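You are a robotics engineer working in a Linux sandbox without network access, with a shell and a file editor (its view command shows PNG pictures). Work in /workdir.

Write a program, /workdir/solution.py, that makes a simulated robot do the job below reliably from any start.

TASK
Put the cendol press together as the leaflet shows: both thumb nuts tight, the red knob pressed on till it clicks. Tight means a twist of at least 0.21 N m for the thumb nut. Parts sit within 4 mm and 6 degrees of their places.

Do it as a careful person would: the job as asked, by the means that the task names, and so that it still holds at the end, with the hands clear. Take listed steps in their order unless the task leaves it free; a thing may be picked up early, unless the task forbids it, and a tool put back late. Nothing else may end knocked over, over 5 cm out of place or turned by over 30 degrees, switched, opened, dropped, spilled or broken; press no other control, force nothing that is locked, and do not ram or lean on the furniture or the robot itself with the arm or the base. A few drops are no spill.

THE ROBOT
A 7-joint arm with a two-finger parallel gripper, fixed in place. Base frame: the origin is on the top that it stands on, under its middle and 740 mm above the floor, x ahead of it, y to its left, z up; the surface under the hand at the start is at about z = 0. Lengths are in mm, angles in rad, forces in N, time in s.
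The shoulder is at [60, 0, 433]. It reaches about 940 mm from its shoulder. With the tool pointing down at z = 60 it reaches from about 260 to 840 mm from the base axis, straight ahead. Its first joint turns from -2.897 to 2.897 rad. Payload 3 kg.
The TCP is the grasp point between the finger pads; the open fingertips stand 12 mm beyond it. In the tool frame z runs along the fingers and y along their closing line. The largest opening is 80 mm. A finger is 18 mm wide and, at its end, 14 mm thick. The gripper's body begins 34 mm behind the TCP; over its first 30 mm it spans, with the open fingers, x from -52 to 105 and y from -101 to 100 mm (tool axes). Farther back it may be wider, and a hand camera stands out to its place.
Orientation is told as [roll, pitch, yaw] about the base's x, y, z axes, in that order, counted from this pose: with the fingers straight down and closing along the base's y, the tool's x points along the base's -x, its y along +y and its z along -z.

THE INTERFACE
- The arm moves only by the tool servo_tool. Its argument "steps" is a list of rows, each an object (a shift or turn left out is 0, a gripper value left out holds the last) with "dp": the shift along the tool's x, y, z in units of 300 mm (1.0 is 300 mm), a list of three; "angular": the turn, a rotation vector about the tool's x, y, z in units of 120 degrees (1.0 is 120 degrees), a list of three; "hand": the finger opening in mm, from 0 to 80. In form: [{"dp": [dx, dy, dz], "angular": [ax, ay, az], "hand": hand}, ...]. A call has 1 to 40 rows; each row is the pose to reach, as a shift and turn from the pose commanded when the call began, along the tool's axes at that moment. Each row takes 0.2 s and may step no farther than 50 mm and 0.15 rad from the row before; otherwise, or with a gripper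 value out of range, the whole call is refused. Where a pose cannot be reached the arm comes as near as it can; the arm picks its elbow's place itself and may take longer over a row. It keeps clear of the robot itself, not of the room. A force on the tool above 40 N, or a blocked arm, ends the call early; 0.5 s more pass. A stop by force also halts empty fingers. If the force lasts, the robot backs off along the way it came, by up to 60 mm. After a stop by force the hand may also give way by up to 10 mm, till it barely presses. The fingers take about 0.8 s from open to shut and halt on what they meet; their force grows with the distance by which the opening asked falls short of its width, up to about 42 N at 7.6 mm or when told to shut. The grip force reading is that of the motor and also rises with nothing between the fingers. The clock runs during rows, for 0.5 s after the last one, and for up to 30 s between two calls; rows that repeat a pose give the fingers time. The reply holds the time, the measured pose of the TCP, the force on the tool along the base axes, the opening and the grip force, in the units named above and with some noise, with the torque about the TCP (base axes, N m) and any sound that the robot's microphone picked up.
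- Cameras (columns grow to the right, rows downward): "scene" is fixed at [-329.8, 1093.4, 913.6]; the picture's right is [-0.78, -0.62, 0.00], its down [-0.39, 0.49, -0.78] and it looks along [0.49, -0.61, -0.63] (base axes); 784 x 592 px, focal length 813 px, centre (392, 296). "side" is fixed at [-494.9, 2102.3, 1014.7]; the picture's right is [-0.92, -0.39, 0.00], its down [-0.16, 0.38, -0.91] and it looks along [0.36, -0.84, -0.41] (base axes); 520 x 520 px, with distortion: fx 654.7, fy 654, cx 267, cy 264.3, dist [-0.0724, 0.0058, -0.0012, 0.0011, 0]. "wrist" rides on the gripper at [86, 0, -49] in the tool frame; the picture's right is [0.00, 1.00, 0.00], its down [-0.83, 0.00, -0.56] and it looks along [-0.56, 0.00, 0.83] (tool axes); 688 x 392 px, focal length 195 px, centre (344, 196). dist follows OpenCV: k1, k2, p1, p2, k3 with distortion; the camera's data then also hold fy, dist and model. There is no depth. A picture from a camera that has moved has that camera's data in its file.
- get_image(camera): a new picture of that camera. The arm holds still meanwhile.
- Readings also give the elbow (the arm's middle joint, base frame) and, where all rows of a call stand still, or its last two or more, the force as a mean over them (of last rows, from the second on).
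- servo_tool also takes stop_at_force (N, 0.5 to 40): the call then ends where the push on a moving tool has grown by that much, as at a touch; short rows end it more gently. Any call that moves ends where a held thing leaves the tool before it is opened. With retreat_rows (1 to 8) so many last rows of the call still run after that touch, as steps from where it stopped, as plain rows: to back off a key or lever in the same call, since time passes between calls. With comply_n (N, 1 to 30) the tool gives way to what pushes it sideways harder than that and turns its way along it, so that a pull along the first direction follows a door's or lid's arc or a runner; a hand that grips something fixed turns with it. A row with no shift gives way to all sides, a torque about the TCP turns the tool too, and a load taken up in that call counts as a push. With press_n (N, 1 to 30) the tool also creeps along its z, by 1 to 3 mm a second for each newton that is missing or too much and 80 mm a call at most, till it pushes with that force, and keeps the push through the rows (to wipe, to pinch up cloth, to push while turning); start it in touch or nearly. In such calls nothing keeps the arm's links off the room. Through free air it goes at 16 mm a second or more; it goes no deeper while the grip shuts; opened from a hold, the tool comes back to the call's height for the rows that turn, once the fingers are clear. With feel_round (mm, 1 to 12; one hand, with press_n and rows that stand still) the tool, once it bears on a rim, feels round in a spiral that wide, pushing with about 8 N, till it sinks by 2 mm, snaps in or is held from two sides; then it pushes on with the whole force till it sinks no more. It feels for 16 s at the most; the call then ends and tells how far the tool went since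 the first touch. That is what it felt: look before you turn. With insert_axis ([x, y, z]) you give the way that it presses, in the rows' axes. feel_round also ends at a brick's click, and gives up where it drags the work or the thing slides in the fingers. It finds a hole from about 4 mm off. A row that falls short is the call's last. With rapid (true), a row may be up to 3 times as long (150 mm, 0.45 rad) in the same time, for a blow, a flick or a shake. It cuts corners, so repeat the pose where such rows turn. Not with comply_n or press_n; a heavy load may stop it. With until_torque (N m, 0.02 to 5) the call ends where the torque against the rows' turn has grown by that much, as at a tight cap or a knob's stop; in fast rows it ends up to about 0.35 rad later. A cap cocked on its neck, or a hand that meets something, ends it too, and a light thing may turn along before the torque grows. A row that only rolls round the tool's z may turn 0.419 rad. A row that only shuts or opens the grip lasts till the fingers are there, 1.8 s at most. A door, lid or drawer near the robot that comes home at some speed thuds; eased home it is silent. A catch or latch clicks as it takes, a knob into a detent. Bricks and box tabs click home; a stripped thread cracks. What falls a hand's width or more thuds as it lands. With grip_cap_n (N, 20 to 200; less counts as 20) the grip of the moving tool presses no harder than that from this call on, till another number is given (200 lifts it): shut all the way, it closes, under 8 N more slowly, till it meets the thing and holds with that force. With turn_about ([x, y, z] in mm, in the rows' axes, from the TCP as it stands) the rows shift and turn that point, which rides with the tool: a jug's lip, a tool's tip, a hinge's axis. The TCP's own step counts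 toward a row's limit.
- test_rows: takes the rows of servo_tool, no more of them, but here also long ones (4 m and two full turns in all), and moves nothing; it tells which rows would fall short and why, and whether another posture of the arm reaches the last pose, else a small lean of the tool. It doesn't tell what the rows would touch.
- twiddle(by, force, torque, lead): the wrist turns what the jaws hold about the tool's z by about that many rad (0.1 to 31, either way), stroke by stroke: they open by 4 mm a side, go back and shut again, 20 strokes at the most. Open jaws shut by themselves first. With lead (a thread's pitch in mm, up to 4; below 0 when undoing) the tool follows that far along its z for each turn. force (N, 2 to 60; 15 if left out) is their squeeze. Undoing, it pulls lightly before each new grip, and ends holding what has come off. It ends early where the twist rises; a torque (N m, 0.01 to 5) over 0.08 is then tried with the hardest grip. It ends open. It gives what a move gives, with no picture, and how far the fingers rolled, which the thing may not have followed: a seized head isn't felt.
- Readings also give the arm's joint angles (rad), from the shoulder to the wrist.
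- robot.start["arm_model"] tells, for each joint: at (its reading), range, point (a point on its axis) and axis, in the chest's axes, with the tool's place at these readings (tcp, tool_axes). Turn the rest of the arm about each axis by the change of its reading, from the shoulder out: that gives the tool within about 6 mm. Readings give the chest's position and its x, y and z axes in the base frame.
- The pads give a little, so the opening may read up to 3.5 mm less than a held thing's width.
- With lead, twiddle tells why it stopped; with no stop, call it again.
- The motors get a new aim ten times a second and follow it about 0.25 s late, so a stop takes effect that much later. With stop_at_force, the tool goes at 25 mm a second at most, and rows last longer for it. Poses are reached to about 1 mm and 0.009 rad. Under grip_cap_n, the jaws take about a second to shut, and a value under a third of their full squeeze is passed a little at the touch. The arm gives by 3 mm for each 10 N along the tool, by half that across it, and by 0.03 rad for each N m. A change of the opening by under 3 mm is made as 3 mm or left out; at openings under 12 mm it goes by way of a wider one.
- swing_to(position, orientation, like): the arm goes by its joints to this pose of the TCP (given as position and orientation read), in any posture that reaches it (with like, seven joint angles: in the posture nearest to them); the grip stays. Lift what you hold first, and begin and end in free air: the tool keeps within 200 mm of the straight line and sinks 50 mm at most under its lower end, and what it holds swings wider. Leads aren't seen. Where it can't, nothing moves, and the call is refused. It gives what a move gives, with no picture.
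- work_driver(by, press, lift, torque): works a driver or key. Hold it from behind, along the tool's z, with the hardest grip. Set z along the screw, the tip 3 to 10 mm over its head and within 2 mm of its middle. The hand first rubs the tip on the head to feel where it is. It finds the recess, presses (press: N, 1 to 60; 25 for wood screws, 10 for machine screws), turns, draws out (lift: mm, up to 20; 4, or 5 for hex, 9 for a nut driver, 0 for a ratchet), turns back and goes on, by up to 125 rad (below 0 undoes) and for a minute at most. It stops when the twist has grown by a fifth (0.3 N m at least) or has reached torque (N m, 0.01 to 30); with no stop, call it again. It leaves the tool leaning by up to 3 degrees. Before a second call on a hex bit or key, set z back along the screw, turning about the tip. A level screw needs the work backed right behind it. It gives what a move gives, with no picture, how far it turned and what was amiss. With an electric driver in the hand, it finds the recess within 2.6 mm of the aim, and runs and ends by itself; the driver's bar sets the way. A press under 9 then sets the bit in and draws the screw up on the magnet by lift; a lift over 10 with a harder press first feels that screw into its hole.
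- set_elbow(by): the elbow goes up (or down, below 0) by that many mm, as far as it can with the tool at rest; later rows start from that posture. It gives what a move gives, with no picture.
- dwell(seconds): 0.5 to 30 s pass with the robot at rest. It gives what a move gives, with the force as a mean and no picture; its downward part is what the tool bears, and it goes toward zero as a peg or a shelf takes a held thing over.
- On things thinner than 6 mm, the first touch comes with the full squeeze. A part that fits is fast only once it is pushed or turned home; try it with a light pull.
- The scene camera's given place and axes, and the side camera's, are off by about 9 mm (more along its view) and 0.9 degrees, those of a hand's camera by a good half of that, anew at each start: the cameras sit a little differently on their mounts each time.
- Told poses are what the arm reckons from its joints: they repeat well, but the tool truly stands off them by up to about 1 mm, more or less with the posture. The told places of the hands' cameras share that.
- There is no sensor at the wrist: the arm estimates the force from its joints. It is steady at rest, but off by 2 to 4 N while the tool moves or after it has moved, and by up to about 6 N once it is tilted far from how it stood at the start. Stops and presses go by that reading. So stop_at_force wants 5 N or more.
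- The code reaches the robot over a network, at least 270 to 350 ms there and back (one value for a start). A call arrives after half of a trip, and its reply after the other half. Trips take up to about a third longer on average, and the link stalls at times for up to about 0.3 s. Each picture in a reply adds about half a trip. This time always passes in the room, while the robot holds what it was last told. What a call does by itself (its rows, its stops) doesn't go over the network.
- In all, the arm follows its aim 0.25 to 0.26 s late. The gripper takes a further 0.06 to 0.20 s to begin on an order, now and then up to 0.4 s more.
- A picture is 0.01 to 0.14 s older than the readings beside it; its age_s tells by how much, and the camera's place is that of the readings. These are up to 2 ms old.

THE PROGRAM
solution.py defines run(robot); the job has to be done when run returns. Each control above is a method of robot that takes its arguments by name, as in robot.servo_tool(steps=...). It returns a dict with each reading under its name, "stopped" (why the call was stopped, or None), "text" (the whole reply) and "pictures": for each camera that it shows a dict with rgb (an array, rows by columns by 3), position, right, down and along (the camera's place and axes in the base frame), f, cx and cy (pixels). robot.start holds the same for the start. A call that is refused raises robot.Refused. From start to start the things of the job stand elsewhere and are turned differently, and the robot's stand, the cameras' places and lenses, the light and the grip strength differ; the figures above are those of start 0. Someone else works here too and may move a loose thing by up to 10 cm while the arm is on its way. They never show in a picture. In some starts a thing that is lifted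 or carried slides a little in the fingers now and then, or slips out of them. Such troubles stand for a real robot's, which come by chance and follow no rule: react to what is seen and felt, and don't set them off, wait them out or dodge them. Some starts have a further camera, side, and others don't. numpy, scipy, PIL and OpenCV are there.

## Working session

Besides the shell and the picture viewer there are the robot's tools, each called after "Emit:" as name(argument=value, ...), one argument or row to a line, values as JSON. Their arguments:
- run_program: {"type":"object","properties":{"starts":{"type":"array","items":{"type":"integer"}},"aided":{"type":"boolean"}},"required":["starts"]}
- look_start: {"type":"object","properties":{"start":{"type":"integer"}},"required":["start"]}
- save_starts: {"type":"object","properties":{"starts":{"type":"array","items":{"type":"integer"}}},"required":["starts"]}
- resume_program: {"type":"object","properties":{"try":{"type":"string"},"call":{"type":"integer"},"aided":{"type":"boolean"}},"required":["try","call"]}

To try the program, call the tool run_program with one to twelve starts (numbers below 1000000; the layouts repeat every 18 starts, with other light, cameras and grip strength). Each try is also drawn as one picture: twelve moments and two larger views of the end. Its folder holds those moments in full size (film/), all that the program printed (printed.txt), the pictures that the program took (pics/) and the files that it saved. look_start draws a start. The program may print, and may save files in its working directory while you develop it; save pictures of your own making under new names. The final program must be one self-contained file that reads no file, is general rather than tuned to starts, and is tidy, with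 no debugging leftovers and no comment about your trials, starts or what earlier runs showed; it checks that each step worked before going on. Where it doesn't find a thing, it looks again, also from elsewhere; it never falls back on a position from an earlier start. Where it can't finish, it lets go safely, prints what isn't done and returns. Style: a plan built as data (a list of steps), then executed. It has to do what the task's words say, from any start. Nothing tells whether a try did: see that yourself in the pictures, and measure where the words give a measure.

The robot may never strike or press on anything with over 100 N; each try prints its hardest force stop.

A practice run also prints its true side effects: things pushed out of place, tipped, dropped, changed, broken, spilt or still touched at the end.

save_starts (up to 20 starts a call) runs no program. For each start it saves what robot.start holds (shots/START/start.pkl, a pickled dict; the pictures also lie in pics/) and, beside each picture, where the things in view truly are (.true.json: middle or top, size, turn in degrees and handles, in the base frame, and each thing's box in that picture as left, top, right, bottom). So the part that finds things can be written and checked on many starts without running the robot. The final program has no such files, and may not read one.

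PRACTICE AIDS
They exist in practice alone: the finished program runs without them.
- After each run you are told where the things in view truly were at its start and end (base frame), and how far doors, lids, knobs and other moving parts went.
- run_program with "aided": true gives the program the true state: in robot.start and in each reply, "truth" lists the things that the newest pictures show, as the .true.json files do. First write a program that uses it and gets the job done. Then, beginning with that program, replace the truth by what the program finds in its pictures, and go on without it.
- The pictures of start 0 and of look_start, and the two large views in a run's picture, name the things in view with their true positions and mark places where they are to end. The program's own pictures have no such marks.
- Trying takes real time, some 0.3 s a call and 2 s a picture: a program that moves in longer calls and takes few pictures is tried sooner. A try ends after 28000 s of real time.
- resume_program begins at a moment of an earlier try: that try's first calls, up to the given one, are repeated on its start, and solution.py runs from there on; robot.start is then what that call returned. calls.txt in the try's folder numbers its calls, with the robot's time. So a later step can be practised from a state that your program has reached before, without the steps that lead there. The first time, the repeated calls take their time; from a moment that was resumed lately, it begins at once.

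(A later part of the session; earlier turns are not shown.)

```bash
cd /workdir && cat src/c_kinematics.py src/d_arm.py src/e_pilot.py
```

```text
# ------------------------------------------------------------------------------- the arm's build

SHOULDER = np.array([60.0, 0.0, 433.0])
UPPER_ARM = np.array([82.5, 0.0, 316.0])
FOREARM = np.array([-82.5, 0.0, 384.0])
WRIST_TO_TCP = np.array([-88.0, 0.0, 207.0])
JOINT_RANGE = np.array([[-2.862, 2.862], [-1.728, 1.728], [-2.862, 2.862], [0.105, 3.010],
                        [-2.862, 2.862], [-0.576, 3.124], [-3.648, 2.077]])
JOINT_EASE = np.array([0.6, 0.4, 0.6, 0.2, 0.5, 0.25, 0.5])
CAMERA = np.array([85.0, 0.0, -49.0])
MAST = np.array([-190.0, 170.0])    # on the robot's stand, behind the shoulder
DOWN = turn(y=180)


def about(axis, angles):
    """Rotation matrices about y or z."""
    a, b = {"z": (0, 1), "y": (2, 0)}[axis]
    matrices = np.tile(np.eye(3), np.shape(angles) + (1, 1))
    matrices[..., a, a] = matrices[..., b, b] = np.cos(angles)
    matrices[..., b, a] = np.sin(angles)
    matrices[..., a, b] = -np.sin(angles)
    return matrices


def shoulder_gaps(points, axis):
    """How far points are from the arm's own shoulder, which lies along an axis."""
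    points, axis = points - SHOULDER, axis[..., None, :]
    return length(points - np.clip((points * axis).sum(-1), -75, 75)[..., None] * axis) - 72


class Linkage:
    """The arm in one posture, or in many at once."""
    # Spheres that cover the forearm and the wrist: how far back and aside each lies, and its radius.
    FORE = np.array([(0, 0, 58), (0, 70, 55), (70, 80, 45), (140, 60, 45), (210, 20, 58)])
    WRIST = np.array([(165, 0, 54), (205, 0, 54), (245, 0, 54)])
    RADII = np.r_[FORE[:, 2], WRIST[:, 2]]

    def __init__(self, joints):
        self.joints = joints
        self.frames = list(accumulate(map(about, "zyzyzyz", joints.T), np.matmul))
        self.axes = [frame[..., 2 - i % 2] for i, frame in enumerate(self.frames)]
        self.elbow = SHOULDER + self.frames[2] @ UPPER_ARM
        self.wrist = self.elbow + self.frames[3] @ FOREARM
        self.tcp = self.wrist + self.frames[5] @ WRIST_TO_TCP

    def spheres(self):
        return np.concatenate(
            [origin[..., None, :] + table[:, :2] @ np.stack([-along, self.axes[5]], -2)
             for origin, along, table in ((self.wrist, self.axes[4], self.FORE),
                                          (self.tcp, self.axes[6], self.WRIST))], -2)

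    def own_gap(self):
        """The room between the wrist and the shoulder, or the elbow and the mast if that is less."""
        return np.minimum((shoulder_gaps(self.spheres(), self.axes[1]) - self.RADII).min(-1),
                          length(self.elbow[..., :2] - MAST) - 130)

    def steering(self):
        """The least joint motion for each shift and turn of the tool, as the robot's servo takes it."""
        points = [SHOULDER] * 3 + [self.elbow, self.wrist, self.wrist, self.tcp]
        effect = np.stack([np.c_[np.cross(axis, self.tcp - point), axis]
                           for axis, point in zip(self.axes, points)], 1)
        return effect @ np.linalg.inv(effect.swapaxes(1, 2) @ effect + 1e-6 * np.eye(6))

    def strain(self):
        """How awkward each posture is: near the joints' ends, near the robot, or hard to steer."""
        room = np.minimum(self.joints - JOINT_RANGE[:, 0], JOINT_RANGE[:, 1] - self.joints)
        upper, gap = self.elbow - SHOULDER, self.own_gap()
        sideways = (upper * unit(np.cross(UP, self.tcp - SHOULDER))).sum(1)
        strain = (4 * (np.maximum(1 - room / JOINT_EASE, 0) ** 2).sum(1) + (sideways / 90) ** 2
                  + 0.1 * self.joints[:, 2] ** 2 + 0.2 * self.joints[:, 4] ** 2
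                  + 30 / np.clip(gap, 1, 30) - 1 + ((55 * self.steering()[..., :3]) ** 2).sum((1, 2)))
        good = (room > 0.02).all(1) & (upper[:, 2] > -40) & (abs(sideways) < 190) & (gap > 6)
        return np.where(good, strain, np.inf)


def forward(joints):
    """The tool's pose in a posture."""
    links = Linkage(joints)
    pose = shift(*links.tcp)
    pose[:3, :3] = links.frames[6]
    return pose


def servoed(joints, poses):
    """Where postures end if the tool goes straight from pose to pose, and their worst strain."""
    links, worst = Linkage(joints), np.zeros(len(joints))
    for pose in poses[:1] + path(poses, 12, 5):
        spin = np.cross(links.frames[6], pose[:3, :3], axis=-2).sum(-1) / 2
        error = np.c_[pose[:3, 3] - links.tcp, spin]
        links = Linkage(links.joints + np.einsum("nij,nj->ni", links.steering(), error))
        worst = np.maximum(worst, links.strain())
    return links.joints, worst


def postures(pose):
    """Joint angles that reach a pose, with the strain of each, the easiest first."""
    q7 = np.tile(np.linspace(*JOINT_RANGE[6], 240), 2)
    branch = np.repeat([1, -1], 240)
    last = pose[:3, :3] @ about("z", -q7)
    span = pose[:3, 3] - last @ WRIST_TO_TCP - SHOULDER
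    a, b = length(UPPER_ARM), length(FOREARM)
    kink = np.arctan2(UPPER_ARM[0], UPPER_ARM[2]) - np.arctan2(FOREARM[0], FOREARM[2])
    with np.errstate(invalid="ignore"):
        q4 = kink + np.arccos((length(span) ** 2 - a * a - b * b) / (2 * a * b))
        in_fore = about("y", -q4) @ UPPER_ARM + FOREARM
        in_last = np.einsum("nji,nj->ni", last, span)
        q6 = (branch * np.arccos(in_fore[:, 2] / np.hypot(in_last[:, 0], in_last[:, 2]))
              - np.arctan2(in_last[:, 0], in_last[:, 2]))
    bent = np.einsum("nij,nj->ni", about("y", q6), in_last)
    q5 = wrap(np.arctan2(0, in_fore[:, 0]) - np.arctan2(bent[:, 1], bent[:, 0]), 2 * np.pi)
    upper = last @ about("y", -q6) @ about("z", -q5) @ about("y", -q4)
    found = []
    for sign in (1, -1):
        found.append(np.c_[np.arctan2(sign * upper[:, 1, 2], sign * upper[:, 0, 2]),
                           sign * np.arccos(np.clip(upper[:, 2, 2], -1, 1)),
                           np.arctan2(sign * upper[:, 2, 1], -sign * upper[:, 2, 0]),
                           q4, q5, wrap(q6, 2 * np.pi), q7])
    joints = np.vstack(found)
    joints = joints[((joints > JOINT_RANGE[:, 0]) & (joints < JOINT_RANGE[:, 1])).all(1)]
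    strain = Linkage(joints).strain()
    order = np.argsort(strain)[:np.isfinite(strain).sum()]
    return joints[order], strain[order]


def leaned_out(pose):
    """The pose, leaned away from the robot until the arm need not fold up to reach it."""
    axis = unit(np.cross(UP, pose[:3, 3] - SHOULDER))
    for angle in range(0, 45, 3):
        leaned = shift(*pose[:3, 3]) @ turn(*(angle * axis)) @ shift(*-pose[:3, 3]) @ pose
        shoulder = apply(inverse(leaned), SHOULDER)
        if length(WRIST_TO_TCP + (length(shoulder[:2]), 0, shoulder[2])) > 240:
            break
    return leaned


@lru_cache(maxsize=None)
def hand_solids(opening):
    """The hand with its camera and fingers, in the tool's axes."""
    solids = [Box((-21, 21), (-102, 102), (-34, -50)), Box((-25, 25), (-104, 104), (-50, -72)),
              Box((-31, 31), (-102, 102), (-72, -112)), Box((-48, 48), (-98, 98), (-112, -150)),
              Box((-56, -22), (-18, 18), (-43, -85)),
              Box((0, 66), (-5, 5), (-5, 5), shift(31, 0, -97) @ turn(y=-23)),
              Box((-13, 13), (-13, 13), (-13, 13), shift(98, 0, -67) @ turn(y=-34))]
    for side in (-1, 1):
        face = side * opening / 2
        solids += [Box((-9, 9), (face, face + side * 14), (12, -6)),
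                   Box((-10, 10), (face + side * 9, face + side * 20), (-6, -14)),
                   Box((-11, 11), (face + side * 13, face + side * 26), (-14, -34))]
    return solids


@lru_cache(maxsize=None)
def hand_skin(opening):
    return np.vstack([solid.skin(5 if solid.half.max() < 40 else 8 if solid.pose[2, 3] > -70 else 14)
                      for solid in hand_solids(opening)])


# ------------------------------------------------------------------------------ moving the arm

class Arm:
    """The robot's controls, taking poses in the base frame."""

    def __init__(self, robot):
        self.robot = robot
        self.heard = ""
        self.read(robot.start)
        self.aim = self.pose
        self.opening = round(self.width)

    def read(self, reply):
        self.reply = reply
        self.pose = shift(*reply["position"]) @ DOWN
        self.pose[:3, :3] = (Rotation.from_euler("xyz", reply["orientation"]).as_matrix()
                             @ self.pose[:3, :3])
        self.joints = np.array(reply["joint angles"])
        self.force = np.array(reply.get("mean force", reply["ft_force"]))
        self.width = reply["width"]
        self.heard += str(reply.get("heard") or "")

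    def follow(self, poses, **options):
        """Run one call through the poses; true if it got to the last one."""
        steps = [inverse(self.aim) @ pose for pose in poses]
        self.read(self.robot.servo_tool(steps=[
            {"dp": (step[:3, 3] / 300).tolist(), "hand": float(self.opening),
             "angular": (rotation_vector(step) / np.radians(120)).tolist()}
            for step in steps], **options))
        self.fell_short = "out of reach" in self.reply["text"]
        done = not self.reply["stopped"] and not self.fell_short
        if done:
            self.aim = poses[-1]
        elif "on the row's line" in (self.reply["stopped"] or ""):
            row = min(int(re.search(r"row (\d+)", self.reply["stopped"])[1]), len(poses))
            before, after = ([self.aim] + list(poses))[row - 1:row + 1]
            way = unit(after[:3, 3] - before[:3, 3])
            self.aim = shift(*(way * (way @ (self.pose - after)[:3, 3]))) @ after
        else:
            self.aim = self.pose
        return done

    def through(self, goals, pace=25.0, turning=7.0, **options):
        """Go straight from pose to pose; true if nothing stopped the arm."""
        poses = path([self.aim] + goals, pace, turning)
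        return all(self.follow(poses[i:i + 40], **options) for i in range(0, len(poses), 40))

    def move(self, goal, pace=25.0, turning=7.0, **options):
        return self.through([goal], pace, turning, **options)

    def go(self, goal, pace=15.0, **options):
        """Go straight to a pose where nothing should be in the way."""
        if not self.move(goal, pace, **options):
            raise Trouble("the arm was stopped on its way")

    def set_fingers(self, opening, grip_cap_n=200):
        self.opening = int(round(opening))
        self.follow([self.aim], grip_cap_n=grip_cap_n)

    def swing(self, joints):
        pose = forward(joints)
        angles = Rotation.from_matrix((pose @ DOWN)[:3, :3]).as_euler("xyz")
        self.read(self.robot.swing_to(position=pose[:3, 3].tolist(), orientation=angles.tolist(),
                                      like=joints.tolist()))
        self.aim = self.pose if self.reply["stopped"] else pose
        return not self.reply["stopped"]

    def settle(self, goal, points, within=0.35, tries=6):
        """Correct the aim until points that ride with the tool are level with where `goal` puts them."""
        for _ in range(tries):
            error = apply(goal, points) - apply(self.pose, points)
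            if length(error[:, :2]).max() < within:
                break
            middle = apply(self.pose, points).mean(0)
            spin = np.degrees(rotation_vector(goal @ inverse(self.pose)))[2] * (len(points) > 1)
            self.follow([shift(*(middle + 0.7 * error.mean(0))) @ turn(z=0.6 * spin)
                         @ shift(*-middle) @ self.aim])


def tool(yaw=0.0, tilt=0.0, roll=0.0):
    """Fingers down, turned about the vertical, then tipped toward the camera or sideways."""
    return turn(z=yaw) @ DOWN @ turn(y=tilt) @ turn(x=roll)


def bearing(point):
    return np.degrees(np.arctan2(point[1] - SHOULDER[1], point[0] - SHOULDER[0]))


def posture_near(pose, joints):
    """The easy posture nearest to the joints that reaches a pose, leaned out if need be."""
    found, strain = map(np.concatenate, zip(postures(pose), postures(leaned_out(pose))))
    return found[np.argmin(strain + 3 * ((found - joints) ** 2).sum(1))] if len(found) else None


@dataclass
class Way:
    """Poses that the hand passes through, from free air down to its work."""
    cost: float
    poses: list
    opening: int
    shut: float                 # the fingers' opening at their work
    joints: np.ndarray = None   # the posture to begin in


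class Pilot(Arm):
    """The arm among the things: it plans its ways so as to touch none of them."""

    def __init__(self, robot):
        super().__init__(robot)
        self.things = [Thing("stand", np.eye(4))]
        self.held = None
        self.hold = None    # the held thing's pose in the tool's axes
        self.tried = []     # poses at which the hand has worked without success

    def others(self, *but):
        return [thing for thing in self.things if thing is not self.held and thing not in but]

    def hand_gap(self, pose, opening, things, load=False, within=30.0):
        """The gap between the hand, with its load if asked, and the things."""
        points = hand_skin(opening)
        if load and self.held:
            points = np.vstack([points, apply(self.hold, skin(self.held.kind))])
        gap = clearance(apply(pose, points), things, within=within)
        tips = [apply(inverse(pose) @ thing.pose, TIPS[thing.kind]) for thing in things
                if thing.kind in TIPS and apart(pose, thing.pose) < 260]
        if tips and gap > 0:
            tips = np.vstack(tips)
            gap = min(gap, *(solid.distance(tips).min() - 4 for solid in hand_solids(opening)))
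        return gap

    def wrist_gap(self, joints):
        links = Linkage(joints)
        return min(clearance(links.spheres(), self.others(), links.RADII), links.own_gap(),
                   shoulder_gaps(apply(forward(joints), hand_skin(0)), links.axes[1]).min())

    def gap(self, joints):
        return min(self.hand_gap(forward(joints), round(self.width), self.others(), load=True),
                   self.wrist_gap(joints))

    def after(self, joints, poses):
        """The posture that going straight through the poses leads to; None if the arm cannot."""
        ends, strain = servoed(joints[None], [forward(joints)] + poses)
        return ends[0] if strain[0] < 20 else None

    def can_pass(self, poses):
        """Whether the arm has the reach and the room to go straight through the poses."""
        ends = [self.after(self.joints, poses[:count + 1]) for count in range(len(poses))]
        return (all(end is not None and self.wrist_gap(end) > 10 for end in ends)
                and self.room([self.aim] + poses, self.width, load=True) > 6)

    def aloft(self, joints):
        """The posture straight above this one that first has room for a swing."""
        best = self.gap(joints), joints
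        for rise in range(30, 270, 30):
            pose = shift(z=rise) @ forward(joints)
            risen = [end for end in (self.after(joints, [via]) for via in (leaned_out(pose), pose))
                     if end is not None] if best[0] < 25 else []
            if not risen or self.gap(risen[0]) < min(best[0], 1):
                break
            best = max(best, (self.gap(risen[0]), risen[0]), key=lambda pair: pair[0])
        return best[1]

    def routes(self, goal, detours):
        """Chains of postures from here to the goal, the shortest first."""
        def ways_out(joints):
            pose = forward(joints)
            out = (pose[:3, 3] - SHOULDER) * (1, 1, 0)
            lane = shift(*(unit(out) * np.clip(length(out), 380, 480) - out))
            ways = [[]]
            for level in (250, 400, 330):
                high = shift(z=max(level - pose[2, 3], 0)) @ pose
                above, aside = (posture_near(via, joints) for via in (high, lane @ high))
                ways += [[above], [aside], [above, aside]]
            for detour in detours:
                beside = posture_near(shift(*detour) @ pose, joints)
                ways += [[beside], [beside, aside]]
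            return [way for way in ways if all(posture is not None for posture in way)]
        routes = [np.array([self.joints, *first, *last[::-1], goal])
                  for first, last in product(ways_out(self.joints), ways_out(goal))]
        return sorted(routes, key=lambda route: (abs(np.diff(route, axis=0)).max(1) + 0.2).sum())

    def clear_route(self, goal):
        wanted = np.clip(min(self.gap(self.joints), self.gap(goal)) - 3, 2, 22)

        @lru_cache(maxsize=None)
        def least_gap(a, b):
            count = int(abs(np.subtract(a, b)).max() / 0.07) + 2
            least = np.inf
            for i in sorted(range(1, count), key=lambda i: i * 0.618 % 1):
                least = min(least, self.gap(np.add(a, np.subtract(b, a) * i / count)))
                if least < wanted / 2:
                    break
            return least
        for detours in ([], ring(130, 0, 8)):
            for gap, route in product((wanted, wanted / 2), self.routes(goal, detours)):
                if all(least_gap(tuple(a), tuple(b)) >= gap for a, b in zip(route, route[1:])):
                    return route
        raise Trouble("the arm has no clear way")

    def cross(self, start, end):
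        """Swing between postures: in halves if it is far or refused, a refused bit by the servo."""
        span = abs(end - start).max()
        try:
            if span < 1.4:
                return self.swing(end)
        except self.robot.Refused:
            if span < 0.2:
                return self.after(self.joints, [forward(end)]) is not None and self.move(forward(end))
        return self.cross(start, (start + end) / 2) and self.cross((start + end) / 2, end)

    def travel(self, joints):
        """Up into free air, across by the joints, and straight down to the posture."""
        clear = self.aloft(self.joints)
        if clear is not self.joints:
            self.go(forward(clear))
        above = self.aloft(joints)
        route = self.clear_route(above)
        if not all(map(self.cross, route, route[1:])):
            raise Trouble("the arm was stopped on its way")
        if above is not joints:
            self.go(forward(joints))

    def room(self, poses, opening, *but, load=False, pace=20):
        """The least gap that the hand leaves to the things as it goes straight from pose to pose."""
        least, things = np.inf, self.others(*but)
        for pose in poses[-1:] + path(poses[::-1], pace, 8):
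            least = min(least, self.hand_gap(pose, round(opening), things, load, 14))
            if least < 1:
                return least
        return self.room(poses, opening, *but, load=load, pace=5) if least < 6 < pace else least

    def ease(self, poses):
        """The best posture for passing through the poses, and what it costs the arm."""
        starts = postures(poses[0])[0][:240:3]
        ends, costs = servoed(starts, poses)
        costs += 0.25 * abs(starts - self.joints).max(1)
        best, least = None, np.inf
        for i in np.argsort(costs)[:16:4]:
            gap = min(map(self.wrist_gap, (starts[i], ends[i]))) if costs[i] < least else 0
            if gap > 6 and costs[i] + 30 / gap - 1 < least:
                best, least = starts[i], costs[i] + 30 / gap - 1
        return best, least

    def choose(self, ways, *but):
        """The way that leaves the hand most room and costs the arm least, or None."""
        def crowding(poses, opening):
            room = self.room(poses, opening, *but)
            return 8 / room if room > 1 else np.inf

        def bound(way):
            steps = (motion(inverse(pose) @ way.poses[-1]) for pose in self.tried)
            return (way.cost + crowding(way.poses[-1:], way.opening)
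                    + 2 * sum(length(step) < 20 for step in steps))
        best, least = None, np.inf
        for cost, way in sorted(((bound(way), way) for way in ways), key=lambda pair: pair[0]):
            if cost >= least:
                break
            way.joints, strain = self.ease(way.poses)
            if cost + strain < least:
                cost += (max(crowding(way.poses, way.opening), crowding(way.poses[-1:], way.shut))
                         - crowding(way.poses[-1:], way.opening))
                if cost + strain < least:
                    best, least = way, cost + strain
        return best and replace(best, cost=least)

    def gaze(self, point, distance, yaw, tilt):
        """Bring the camera before a point, about as asked; false if there is no room for that."""
        sight = CAMERA + distance * apply(turn(y=-21), UP)
        for limit, more_yaw, more_tilt in product((3, 6), (0, 30, -30), (0, 10, -10, 20, -20)):
            pose = (shift(*point) @ tool(bearing(point) + yaw + more_yaw, tilt + more_tilt)
                    @ shift(*-sight))
            if self.hand_gap(pose, round(self.width), self.others(), load=True) > 24:
                joints, cost = self.ease([pose])
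                if cost < limit:
                    self.travel(joints)
                    return True
        return False
```

```bash
cd /workdir && cat src/f_looks.py src/g_view.py src/h_eyes.py
```

```text
# ------------------------------------------------------------------------ what the things look like
# An edge is a set of rows: a point, the edge's direction, and for the flank of a cylinder how far
# the outline lies beside that point.

def rim(radius, z, x=0.0):
    points = ring(radius, z, max(14, int(1.8 * radius)))
    return np.c_[points + (x, 0, 0), unit(np.cross(UP, points)), np.zeros(len(points))]


def flank(radius, low, high, x=0.0):
    return np.array([[x, 0, z, 0, 0, 1, side * radius] for side in (-1, 1)
                     for z in np.linspace(low, high, int((high - low) / 5) + 3)])


def oblong(x, y, z, corner, step=5):
    rows = [[t, side * y, z, 1, 0, 0, 0] for side in (-1, 1)
            for t in np.linspace(corner - x, x - corner, int(2 * x / step))]
    rows += [[side * x, t, z, 0, 1, 0, 0] for side in (-1, 1)
             for t in np.linspace(corner - y, y - corner, max(10, int(2 * y / step)))]
    return np.array(rows, float)


def on_sheet(rows, right, up):
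    """Points or edges drawn on the leaflet's sloping sheet."""
    slope = turn(x=63)
    points = apply(shift(y=-97) @ slope @ shift(right, up), rows[:, :3])
    return points if rows.shape[1] == 3 else np.c_[points, apply(slope, rows[:, 3:6]), rows[:, 6]]


def spots(xs, ys, z):
    return np.array([(a * x, b * y, z) for x, y, a, b in product(xs, ys, (-1, 1), (-1, 1))], float)


EDGE_LISTS = {
    "base": [oblong(99.8, 59.8, 17.7, 6), rim(37.9, 23)] + [
        edge for x in (-POST, POST)
        for edge in (rim(9.9, 70, x), flank(9.8, 25, 66, x), flank(3.8, 80, 174, x))],
    "post": [flank(3.9, 120, 150), flank(3.9, 154, 164), flank(3.9, 166, 176), rim(3.9, POST_TOP)],
    "bowl": [rim(52.2, 40.7)],
    "cradle": [oblong(92, 29.1, 8, 8), rim(22.6, 7.5), rim(4.5, 7.6, -POST), rim(4.5, 7.6, POST)],
    "spacer": [rim(9.9, 74), rim(4.3, 74), flank(9.8, 4, 70), rim(9.9, 0)],
    "sieve": [rim(29.2, 21), rim(25.5, 20), flank(29, 9, 19), rim(28.8, 7), rim(21.5, 0)],
    "barrel": [rim(21, 60), rim(24, 60), flank(24, 6, 56), rim(24, 0)],
    "plunger": [rim(20.5, 14.4), rim(20.5, 0), flank(3.9, 18, 136), flank(2.5, 140, 146)],
    "lid": [rim(26.8, 16), rim(4.3, 16), rim(4.3, 0), rim(26.9, 6.3), rim(20, 0), flank(26.8, 8, 14)],
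    "yoke": [oblong(92, 14.1, 12, 6), oblong(92, 13.9, 0, 6)] + [
        rim(4.5, 11.6, x) for x in (-POST, 0, POST)],
    "nut": [rim(14.5, 16), rim(4.1, 16), flank(14.6, 8, 14), rim(14.6, 6.5), rim(8, 0), rim(4.1, 0)],
    "knob": [rim(19.9, 25.6), rim(19.6, 13.7), flank(19.8, 15, 24), rim(14, 31), rim(10.5, 0),
             flank(10.5, 1, 9), rim(2.6, 0)],
    "ribbed tray": [oblong(120, 130, 14, 20, 10)],
    "blue tray": [oblong(128.2, 128.2, 14, 20, 10)],
    "leaflet": [on_sheet(oblong(210, 148.5, 0, 5, 14), 0, 153.5),
                on_sheet(oblong(45.5, 28, 0, 3), 151.5, 50)],
}
EDGES = {kind: np.vstack(edges) for kind, edges in EDGE_LISTS.items()}

# Ranges of hue, saturation and brightness, with the table taken as grey of brightness 1.
COLOURS = {
    "green": ((125, 155), (0.15, 0.6), (0.4, 1.05)),
    "blue": ((200, 228), (0.16, 0.5), (0.45, 1.2)),
    "red": ((-10, 9), (0.42, 1), (0.4, 2)),
    "brass": ((33, 56), (0.48, 1), (0.35, 2.5)),
    "wood": ((19, 28), (0.45, 0.75), (0.35, 1.3)),
    "beige": ((25, 42), (0.19, 0.36), (0.45, 1.25)),
    "cream": ((22, 46), (0.11, 0.26), (0.9, 2)),
    "white": ((-60, 50), (0.03, 0.13), (1.05, 2.5)),
    "steel": ((-80, 40), (0.025, 0.1), (0.6, 2)),
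    "black": ((-90, 270), (0, 0.36), (0, 0.45)),
    "dark": ((-90, 270), (0, 1), (0, 0.38)),
}

# Each thing's colour, with points that show it and points round the thing that do not.
PATCHES = {
    "base": ("green", spots((15, 50, 90), (20, 50), 18), oblong(112, 72, 18, 20, 40)[:, :3]),
    "bowl": ("cream", np.r_[ring(46, 39, 14), ring(22, 30, 6)], ring(60, 41, 14)),
    "cradle": ("steel", spots((30, 58, 85), (8, 22), 8),
               np.r_[oblong(101, 38, 8, 12, 40)[:, :3], ring(8, 6, 8)]),
    "spacer": ("black", np.r_[ring(6, 72, 6), ring(5, 40, 4), ring(6, 4, 6)], ring(16, 74, 14)),
    "sieve": ("brass", np.r_[ring(25, 19, 12), ring(12, 15, 4)], ring(36, 21, 12)),
    "barrel": ("dark", np.r_[ring(16, 60, 10), ring(6, 60, 3)], ring(24, 60, 14)),
    "plunger": ("white", ring(15, 14, 10), ring(28, 14, 10)),
    "lid": ("green", np.r_[ring(22, 15, 10), ring(11, 15, 5)], ring(34, 16, 12)),
    "yoke": ("wood", spots((12, 38, 62, 86), (8,), 11), oblong(101, 24, 12, 10, 40)[:, :3]),
    "nut": ("brass", ring(9.5, 15, 8), ring(21, 16, 10)),
    "knob": ("red", np.r_[ring(15, 24, 8), ring(5, 28, 3)], ring(27, 25, 10)),
    "ribbed tray": ("beige", np.r_[spots((30, 70, 108), (119,), 6), spots((108,), (25, 75), 6),
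                                   spots((20, 55), (35,), 4) + (0, 65, 0)],
                    np.r_[oblong(132, 142, 12, 20, 60)[:, :3],
                          spots((35, 60, 80), (15,), 27) - (0, 22, 0),
                          spots((15, 45, 80), (5,), 31) - (0, 95, 0)]),
    "blue tray": ("blue", spots((40, 116), (40, 116), 6), oblong(141, 141, 12, 20, 60)[:, :3]),
    "leaflet": ("white", on_sheet(np.r_[spots((8, 94, 108, 196), (30, 60), 0),
                                        spots((20, 90, 200), (3,), 0) - (0, 140, 0)], 0, 153),
                on_sheet(np.r_[oblong(222, 160, 0, 20, 40)[:, :3],
                               spots((12, 36), (8, 20), 0) + (151, -103, 0)], 0, 153)),
}
# The same for tall parts that lie on their sides, along y.
LYING_PATCHES = {
    "spacer": ("black", spots((4,), (6, 18, 30), 10), oblong(19, 48, 10, 12, 12)[:, :3]),
    "barrel": ("steel", spots((6, 17), (7, 21), 24), oblong(38, 48, 24, 15, 12)[:, :3]),
    "plunger": ("steel", np.r_[spots((1,), (8, 24, 40, 56), 17), spots((6, 15), (3,), 22) + (0, 67, 0)],
                spots((13,), (8, 24, 40), 17)),
}


class View:
    """One picture of the hand camera."""

    def __init__(self, picture, eyes):
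        self.eyes, arm = eyes, eyes.arm
        self.tool = told_pose(picture) @ inverse(eyes.told_mount)
        self.opening = round(arm.width)
        self.focal = picture["f"]
        self.centre = np.array([picture["cx"], picture["cy"]]) - 0.5
        self.rgb = cv2.GaussianBlur(picture["rgb"].astype(np.float32), (0, 0), 0.6)
        self.load = [Thing(arm.held.kind, self.tool @ arm.hold)] if arm.held else []
        self.tints = {}
        self.mask()

    def camera(self):
        return self.tool @ self.eyes.mount

    def pixels(self, points):
        """Where points, given in the camera's axes, show in the picture."""
        return points[..., :2] / np.maximum(points[..., 2:], 1e-3) * self.focal + self.centre

    def mask(self):
        """Mark where the picture is free of the hand, also of its load, and also of the stand."""
        def without(mask, solids, pose):
            for solid in solids:
                points = apply(inverse(self.camera()) @ pose, solid.skin(20))
                points = points[points[:, 2] > 25]
                if len(points) > 2:
                    cv2.fillConvexPoly(mask, cv2.convexHull(self.pixels(points).astype(int)), 0)
            return cv2.erode(mask, np.ones((5, 5), np.uint8))
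        frame = np.pad(np.ones(np.subtract(self.rgb.shape[:2], 6), np.uint8), 3)
        self.free = without(frame, hand_solids(self.opening), self.tool)
        self.open = self.free
        for load in self.load:
            self.open = without(self.open.copy(), SOLIDS[load.kind], load.pose)
        self.table = without(self.open.copy(), SOLIDS["stand"], np.eye(4))

    def riding(self):
        """The view as if taken from where the hand is now, which is true of what the hand holds."""
        view = copy(self)
        view.tool, view.load = self.eyes.arm.pose, []
        return view

    def at(self, image, pixels):
        rows, columns = image.shape[:2]
        return image[np.clip(pixels[..., 1] + 0.5, 0, rows - 1).astype(int),
                     np.clip(pixels[..., 0] + 0.5, 0, columns - 1).astype(int)]

    def tint(self, colour, points):
        """How well the picture has a colour at points of the room, and which of them it shows."""
        if colour not in self.tints:
            hsv = cv2.cvtColor(cv2.blur(self.rgb, (3, 3)) / self.eyes.grey, cv2.COLOR_RGB2HSV)
            hsv[..., 0] = wrap(hsv[..., 0] - 90) + 90
            low, high = np.array(COLOURS[colour], np.float32).T
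            soft = np.array([6, 0.3 * low[1] + 0.005, 0.12], np.float32)
            self.tints[colour] = np.clip(1 + np.minimum(hsv - low, high - hsv) / soft, 0, 1).prod(-1)
        pixels = self.pixels(apply(inverse(self.camera()), points))
        shown = self.at(self.table if colour in ("black", "dark") else self.open, pixels)
        return self.at(self.tints[colour], pixels) * shown, shown

    def steps(self, pixels, normals, reach):
        """How sharply the colour changes across edges, each half pixel from -reach to reach."""
        offsets = np.arange(-reach - 0.5, reach + 0.6, 0.5)
        spots = (pixels[:, None] + normals[:, None] * offsets[:, None]).astype(np.float32)
        along = (normals[:, None, ::-1] * (1, -1)).astype(np.float32)
        strips = [cv2.remap(self.rgb, spots + side * along, None, cv2.INTER_CUBIC,
                            borderMode=cv2.BORDER_REPLICATE) for side in (-1, 0, 1)]
        colour = sum(strips) / 3
        change = length(colour[:, 2:] - colour[:, :-2]) - 0.4 * length(strips[2] - strips[0])[:, 1:-1]
        return offsets[1:-1], np.maximum(change, 0) / (colour.mean((1, 2))[:, None] + 20)


def told_pose(picture):
    pose = shift(*picture["position"])
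    axes = np.c_[picture["right"], picture["down"], picture["along"]]
    pose[:3, :3] = Rotation.from_matrix(axes).as_matrix()
    return pose


def hidden(points, eye, things, margin):
    """Which of the points lie behind one of the things."""
    ways = np.r_[1, 2, 3.5, 5, 7, 9, np.arange(12, 260, 5.0)]
    span = length(eye - points)[:, None]
    rays = points[:, None] + unit(eye - points)[:, None] * np.minimum(ways, span)[..., None]
    behind = np.zeros(len(points), bool)
    for thing in things:
        if thing.kind not in UNREAL:
            behind |= thing.distance(rays, 2.0).min(1) < margin
    return behind


class Outline:
    """The edge points of a thing that one view shows."""

    def __init__(self, kind, pose, view, blockers):
        self.view = view
        points, ways, beside = np.split(EDGES[kind], (3, 6), axis=1)
        eye = view.camera()[:3, 3]
        toward = (apply(inverse(pose), eye) - points) * (1, 1, 0)
        near = np.minimum(abs(beside) / length(toward)[:, None], 1)
        points = (points + abs(beside) * near * unit(toward)
                  + beside * np.sqrt(1 - near ** 2) * np.cross(UP, unit(toward)))
        placed = apply(pose, points)
        seen = apply(inverse(view.camera()), placed)
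        shown = ((near[:, 0] < 0.8) & (seen[:, 2] > 20) & (view.at(view.free, view.pixels(seen)) > 0)
                 & (length(np.cross(unit(placed - eye), ways @ pose[:3, :3].T)) > 0.2)
                 & (placed[:, 2] > 2))
        shown[shown] = ~hidden(placed[shown], eye, [Thing(kind, pose)], -0.3)
        shown[shown] = ~hidden(placed[shown], eye, blockers + view.load, 1.2)
        self.points, self.ways, self.index = points[shown], ways[shown], np.flatnonzero(shown)

    def project(self, pose):
        local = inverse(self.view.camera()) @ pose
        seen = apply(local, self.points)
        pixels = self.view.pixels(seen)
        ways = unit(self.view.pixels(seen + 0.1 * self.ways @ local[:3, :3].T) - pixels)
        normals = ways[:, ::-1] * (1, -1)
        slope = np.c_[normals, -(normals * seen[:, :2]).sum(1) / seen[:, 2]]
        slope *= self.view.focal / seen[:, 2:]
        own = slope @ local[:3, :3]
        self.by_thing = np.c_[own, np.radians(np.cross(self.points, own))]
        self.by_camera = -np.c_[slope, np.radians(np.cross(seen, slope))]
        return pixels, normals

    def misses(self, pose, reach):
        """How far from each point the picture has an edge, in pixels, and how distinct that is."""
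        offsets, steps = self.view.steps(*self.project(pose), reach + 0.5)
        before, step, after = steps[:, :-2], steps[:, 1:-1], steps[:, 2:]
        peaks = np.where((step >= before) & (step > after), step, 0)
        best = (np.sqrt(peaks) * np.exp(-0.7 * (offsets[1:-1] / reach) ** 2)).argmax(1)
        before, step, after, peak = (values[np.arange(len(best)), best]
                                     for values in (before, step, after, peaks))
        between = 0.25 * (after - before) / np.maximum(2 * step - before - after, 1e-6)
        return (offsets[1:-1][best] + np.clip(between, -0.25, 0.25),
                np.clip((peak - 0.025) / 0.09, 0, 1))

    def votes(self, pose, moves):
        """How much edge the points would lie on after each of several small moves."""
        pixels, normals = self.project(pose)
        moved = moves @ self.by_thing.T
        reach = min(np.ceil(abs(moved).max()) + 1, 60)
        steps = self.view.steps(pixels, normals, reach)[1]
        strength = steps / (steps + 0.15)
        columns = np.round(2 * (np.clip(moved, -reach, reach) + reach)).astype(int)
        return strength[np.arange(len(pixels)), columns].sum(1)


# For things that are not round: the turn after which they look the same.
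PERIODS = {"base": 180, "cradle": 180, "yoke": 180, "blue tray": 90, "ribbed tray": 360,
           "leaflet": 360}
LONG = ("cradle", "yoke")
SURE = 0.5      # the score from which a fit counts as the thing
FAIR = 0.4      # the same where no better view is to be had
GONE = 0.25     # the score under which a thing is taken to have left its place
TOPPLES = {"bowl": (0, 20, 180), "cradle": (0, 15, -15), "yoke": (0, 45, 90, -45), "spacer": (0,),
           "barrel": (0, 20), "plunger": (0, 20)}
FLOORS = {"base": 18.0, "blue tray": 4.0, "ribbed tray": 4.0}


class Fit:
    """A thing's pose, drawn onto its edges in some views.

    `play` tells how far it may be expected to stray from the first guess, in the three shifts and
    the three turns of the axes `pivot`, which stand upright if none are given.
    """

    def __init__(self, kind, pose, views, blockers, play=None, pivot=None):
        self.kind, self.pose, self.guess = kind, pose, pose
        self.views, self.blockers = views, blockers
        pivot = inverse(pose) @ upright(pose, pose[2, 3]) if pivot is None else pivot
        self.from_pivot = np.array([motion(pivot @ nudge(six) @ inverse(pivot)) * 100
                                    for six in np.eye(6) / 100]).T
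        standing = (20, 20, 0.5, 0.05, 0.05, 20 if kind in PERIODS else 0.01)
        self.play = np.array(standing if play is None else play)
        self.trace()

    def trace(self):
        outlines = [Outline(self.kind, self.pose, view, self.blockers) for view in self.views]
        self.outlines = [outline for outline in outlines if len(outline.points) > 5]
        self.count = sum(len(outline.points) for outline in self.outlines)

    def snap(self, *reaches):
        """Take the best pose on a grid that reaches so far in the three shifts and three turns."""
        count = 13 if np.count_nonzero(reaches) < 4 else 9
        grid = np.stack(np.meshgrid(*(np.linspace(-reach, reach, count if reach else 1)
                                      for reach in reaches)), -1).reshape(-1, 6) @ self.from_pivot.T
        if self.outlines:
            votes = sum(outline.votes(self.pose, grid) for outline in self.outlines)
            self.guess = self.pose = self.pose @ nudge(grid[votes.argmax()])
            self.trace()
        return self

    def equations(self, reach):
        """Weighted rows: the effect of the thing's motion and of the camera's, and the miss."""
        rows, agreed = [], 0.0
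        for outline in self.outlines:
            miss, distinct = outline.misses(self.pose, reach)
            weight = np.sqrt(distinct) / (1 + (2 * miss / reach) ** 2) / 0.7
            rows.append(np.c_[outline.by_thing, outline.by_camera, miss] * weight[:, None])
            agreed += (distinct * np.exp(-miss ** 2)).sum()
        self.quality = agreed / max(self.count, 1)
        back = np.c_[np.eye(6, 12), motion(inverse(self.pose) @ self.guess)]
        rows.append(np.linalg.solve(self.from_pivot, back) / self.play[:, None])
        return np.vstack(rows)

    def refine(self, reaches=(3, 2.5, 2, 1.5, 1.5)):
        for reach in reaches:
            rows = self.equations(reach)
            self.pose = self.pose @ nudge(np.linalg.lstsq(rows[:, :6], rows[:, 12], rcond=None)[0])
        return self

    def or_snapped(self, margin, *reaches):
        """The refined fit, or one refined after a snap if that is better by the margin."""
        other = copy(self).snap(*reaches).refine()
        return other if other.quality > self.refine().quality + margin else self

    def strayed(self, pose):
        """By how many pixels the edges lie off those of another pose."""
        step = motion(inverse(pose) @ self.pose)
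        return np.sqrt(sum(((outline.by_thing @ step) ** 2).sum() for outline in self.outlines)
                       / max(self.count, 1))

    def score(self):
        """From 0 to 1, how well edges and colour bear the pose out."""
        lying = self.kind in LYING_PATCHES and lean(self.pose) > 45
        colour = (LYING_PATCHES if lying else PATCHES)[self.kind][0]
        points, right, count = apply(self.pose, PATCHES[self.kind][1]), 0.5, 1.0
        for outline in self.outlines:
            view = outline.view
            tint, shown = view.tint(colour, points)
            shown = (shown > 0) & ~hidden(points, view.camera()[:3, 3], self.blockers + view.load, -0.5)
            right, count = right + tint[shown].sum(), count + shown.sum()
        return self.quality * np.sqrt(right / count) * self.count / (self.count + 8)


def laid_out(points, places, view, radius):
    """Points of a thing at many places; those in front of it and beyond a radius sink to its foot."""
    laid = places[:, None] + points
    facing = (view.camera()[:2, 3] - places[:, :2]) @ points[:, :2].T > 0
    laid[..., 2] -= points[:, 2] * (facing & (length(points[:, :2]) > radius))
    return laid


def toppled(kind, place, lying):
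    """Poses in which a part may have come to rest at a place."""
    for tilt in range(76, 105, 7) if lying else TOPPLES.get(kind, (0, 20, 50, 90, 135, 180)):
        for yaw in [0] if lying or kind in LONG or tilt % 180 == 0 else range(0, 360, 30):
            yield place @ laid(kind, turn(z=yaw) @ turn(x=tilt))


def is_loose_part(thing):
    return thing.kind in HANDLING and thing.seat is None


class Eyes:
    """Finds things in the pictures of the hand camera."""

    def __init__(self, arm):
        self.arm = arm
        self.told_mount = inverse(arm.pose) @ told_pose(arm.robot.start["pictures"]["wrist"])
        self.mount = self.told_mount

    def look(self):
        return View(self.arm.robot.get_image(camera="wrist")["pictures"]["wrist"], self)

    def calibrate(self, base, views):
        """Find how the camera sits on the hand: the base has to stand still from view to view."""
        corners = np.array(list(product((-100, 100), (-60, 60), (18,))))
        sights = []
        for view in views:
            fit = Fit("base", base.pose, [view], self.arm.others(base), (20, 20, 8, 0.4, 0.4, 20))
            fit.snap(24, 24, 0, 0, 0, 7).snap(12, 12, 28, 0, 0, 2).snap(3, 3, 6, 0, 0, 1).refine()
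            if fit.count > 100 and fit.quality > 0.4:
                sights.append((view.tool, apply(inverse(view.camera()) @ fit.pose, corners)))
        if len(sights) < 4:
            raise Trouble("the camera could not be calibrated")

        def misfit(x):
            return np.concatenate([x[:6] / (5, 5, 5, 0.4, 0.4, 0.4)] + [
                (apply(hand @ self.told_mount @ nudge(x[:6]), seen)
                 - apply(base.pose @ nudge((*x[6:8], 0, 0, 0, x[8])), corners)).ravel()
                for hand, seen in sights])
        x = least_squares(misfit, np.zeros(9), loss="soft_l1", diff_step=1e-4).x
        self.mount = self.told_mount @ nudge(x[:6])
        base.pose = base.pose @ nudge((*x[6:8], 0, 0, 0, x[8]))
        self.adjust([base], views)

    def adjust(self, things, views):
        """Refine the things' poses and the camera's place together."""
        fits = [Fit(thing.kind, thing.pose, views, self.arm.others(thing),
                    (20, 20, 0.01, 0.005, 0.005, 20 if thing.kind in PERIODS else 0.01))
                for thing in things]
        for reach in (3, 2, 1.5, 1.5):
            blocks = [fit.equations(reach) for fit in fits]
            shared = np.vstack(blocks)
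            step = np.linalg.lstsq(np.c_[block_diag(*(rows[:, :6] for rows in blocks)),
                                         shared[:, 6:12]], shared[:, 12], rcond=None)[0]
            self.mount = self.mount @ nudge(step[-6:])
            for thing, fit, own in zip(things, fits, step.reshape(-1, 6)):
                thing.pose = fit.pose = fit.pose @ nudge(own)
        for view in views:
            view.mask()

    def balance(self, view):
        """Take the table, the greenest of the plain surfaces in an overview, as grey."""
        colours = cv2.blur(view.rgb, (9, 9))[:230].reshape(-1, 3)
        plain = colours[(np.ptp(colours, axis=1) < 0.2 * colours.max(1)) & (colours.min(1) > 70)]
        green = plain[:, 1] / plain[:, 0]
        self.grey = 1.05 * np.median(plain[green > np.median(green)], 0)

    def resting(self, kind, pose):
        """The pose at the height at which a thing would rest there."""
        supports = [thing for thing in self.arm.things if thing.kind in FLOORS]
        if kind in LONG:
            keel = apply(at_height(pose, 0.5), np.linspace((-85, 0, 0), (85, 0, 0), 60))
            levels = [z for z in (0, 4, 14) if clearance(keel + z * UP, supports) > 0] + [19]
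        else:
            levels = [FLOORS[thing.kind] for thing in supports if kind not in PERIODS and all(
                abs(inverse(thing.pose) @ pose)[:2, 3] < bounds(thing.kind)[1][:2])] + [0]
        return upright(pose, levels[0])

    def proposals(self, kind, views, middle, radius, lying=False):
        """Poses at which the pictures have a patch of the thing's colour, the best first."""
        colour, inner, outer = (LYING_PATCHES if lying else PATCHES)[kind]
        size, period = bounds(kind)[1][:2].min(), 360 if lying else PERIODS.get(kind, 1)
        girth = size + 3 if period == 1 else np.inf
        step = np.clip(size / 3.5, 4, 14) + 3 * (kind == "yoke")
        grid = np.mgrid[-radius:radius:step, -radius:radius:step, 0:1].reshape(3, -1).T
        grid = grid[length(grid) < radius] + (*middle[:2], 14 if kind in LONG else 2)
        yaws = range(0, period, 5 if size > 100 or kind == "plunger" else 10)
        scores = np.zeros((len(yaws), len(grid)))
        for row, yaw in zip(scores, yaws):
            alive = np.arange(len(grid))
            for points, weight in ((inner, 1.0), (outer, -0.8)):
                points = apply(turn(z=yaw), points)
                right, shown = np.sum([view.tint(colour, laid_out(points, grid[alive], view, girth))
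                                       for view in views], (0, 3))
                row[alive] += weight * right / (shown + 0.3 * len(points))
                alive = alive[row[alive] > 0.2]
        best, scores = scores.argmax(0), scores.max(0)
        while scores.max() > 0.12:
            i = scores.argmax()
            yield shift(*grid[i]) @ turn(z=yaws[best[i]])
            scores[length(grid - grid[i]) < max(size, 16)] = 0

    def find(self, kind, views, middle, radius, but=None):
        """The best fit of a kind of thing within a radius, clear of the things already known."""
        riders = [thing for thing in self.arm.things if thing.seat is not None and kind == "base"]
        others, fits = [thing for thing in self.arm.others(but, *riders) if thing.kind not in UNREAL], []
        for pose in islice(self.proposals(kind, views, middle, radius), 25):
            pose = self.resting(kind, pose)
            core = apply(pose, PATCHES[kind][1])
            if any(thing.distance(core).min() < (3 if thing.kind == kind else -3)
                   for thing in others if "tray" not in thing.kind):
                continue
            fit = Fit(kind, pose, views, others + [Thing(part.kind, pose @ part.seat) for part in riders])
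            if fit.count > 12:
                reach = 15 if kind in PERIODS else 8
                fits.append(fit.snap(reach, reach, 0, 0, 0, 6 * (kind in PERIODS)).refine())
                if len(fits) == 8 or fits[-1].score() > SURE + 0.1:
                    break
        self.fits = fits  # DEV
        return max(fits, key=Fit.score, default=None)

    def fallen_poses(self, part, views, middle, radius):
        """Poses, any way up, at which the pictures have a patch of a part's colour."""
        kind = part.kind
        taken = [thing for thing in self.arm.others(part) if thing.kind == kind or not is_loose_part(thing)]
        for lying in {False, kind in LYING_PATCHES}:
            places = (self.resting(kind, pose) for pose in self.proposals(kind, views, middle, radius, lying))
            for place in islice((pose for pose in places if clearance(apply(pose, [12 * UP]), taken) > 0),
                                10 if lying or kind in LONG else 3):
                yield from toppled(kind, place, lying)

    def likeliest(self, part, poses, views):
        """Of the fits that begin at the poses, the one that shows best and neither sinks nor floats."""
        kind, others = part.kind, [thing for thing in self.arm.others(part) if thing.kind not in UNREAL]
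        firm = [thing for thing in others if not is_loose_part(thing)]

        def fit_at(pose):
            flat = abs(pose[2, 2]) > 0.9999 and kind not in LONG
            play = (10, 10, 0.3, 0.05, 0.05) if flat else (10, 10, 12, 20, 20)
            return Fit(kind, pose, views, others, (*play, 10 if kind in LONG else 0.01), core(kind))

        def merit(fit):
            points = apply(fit.pose, skin(kind))
            sunk, afloat = min(clearance(points, firm), 0), max(clearance(points, others), 0)
            single = all(thing.distance(points).mean() > 5 for thing in others if thing.kind == kind)
            return single * fit.score() * np.exp(-(sunk / 6) ** 2) * (0.7 + 0.3 * np.exp(-(afloat / 4) ** 2))
        fits = [fit.snap(*fit.play[:3], 0, 0, 0).refine((4, 3, 2)) for fit in map(fit_at, poses)]
        for count in (10, 4):
            fits = [fit_at(fit.pose) for fit in sorted(fits, key=merit)[-count:]]
            fits = [fit.or_snapped(0, *((3, 3, 6, 8, 8, 0) * (fit.play > 1))) for fit in fits]
        self.fits = sorted(((merit(fit), fit) for fit in fits), key=lambda pair: -pair[0])  # DEV
        NOTE("likeliest", kind, [(round(m, 2), round(lean(f.pose)), (f.pose @ core(kind))[:3, 3].round().tolist()) for m, f in self.fits[:1]])  # DEV
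        return max((fit for fit in fits if merit(fit) > GONE), key=merit, default=None)
```

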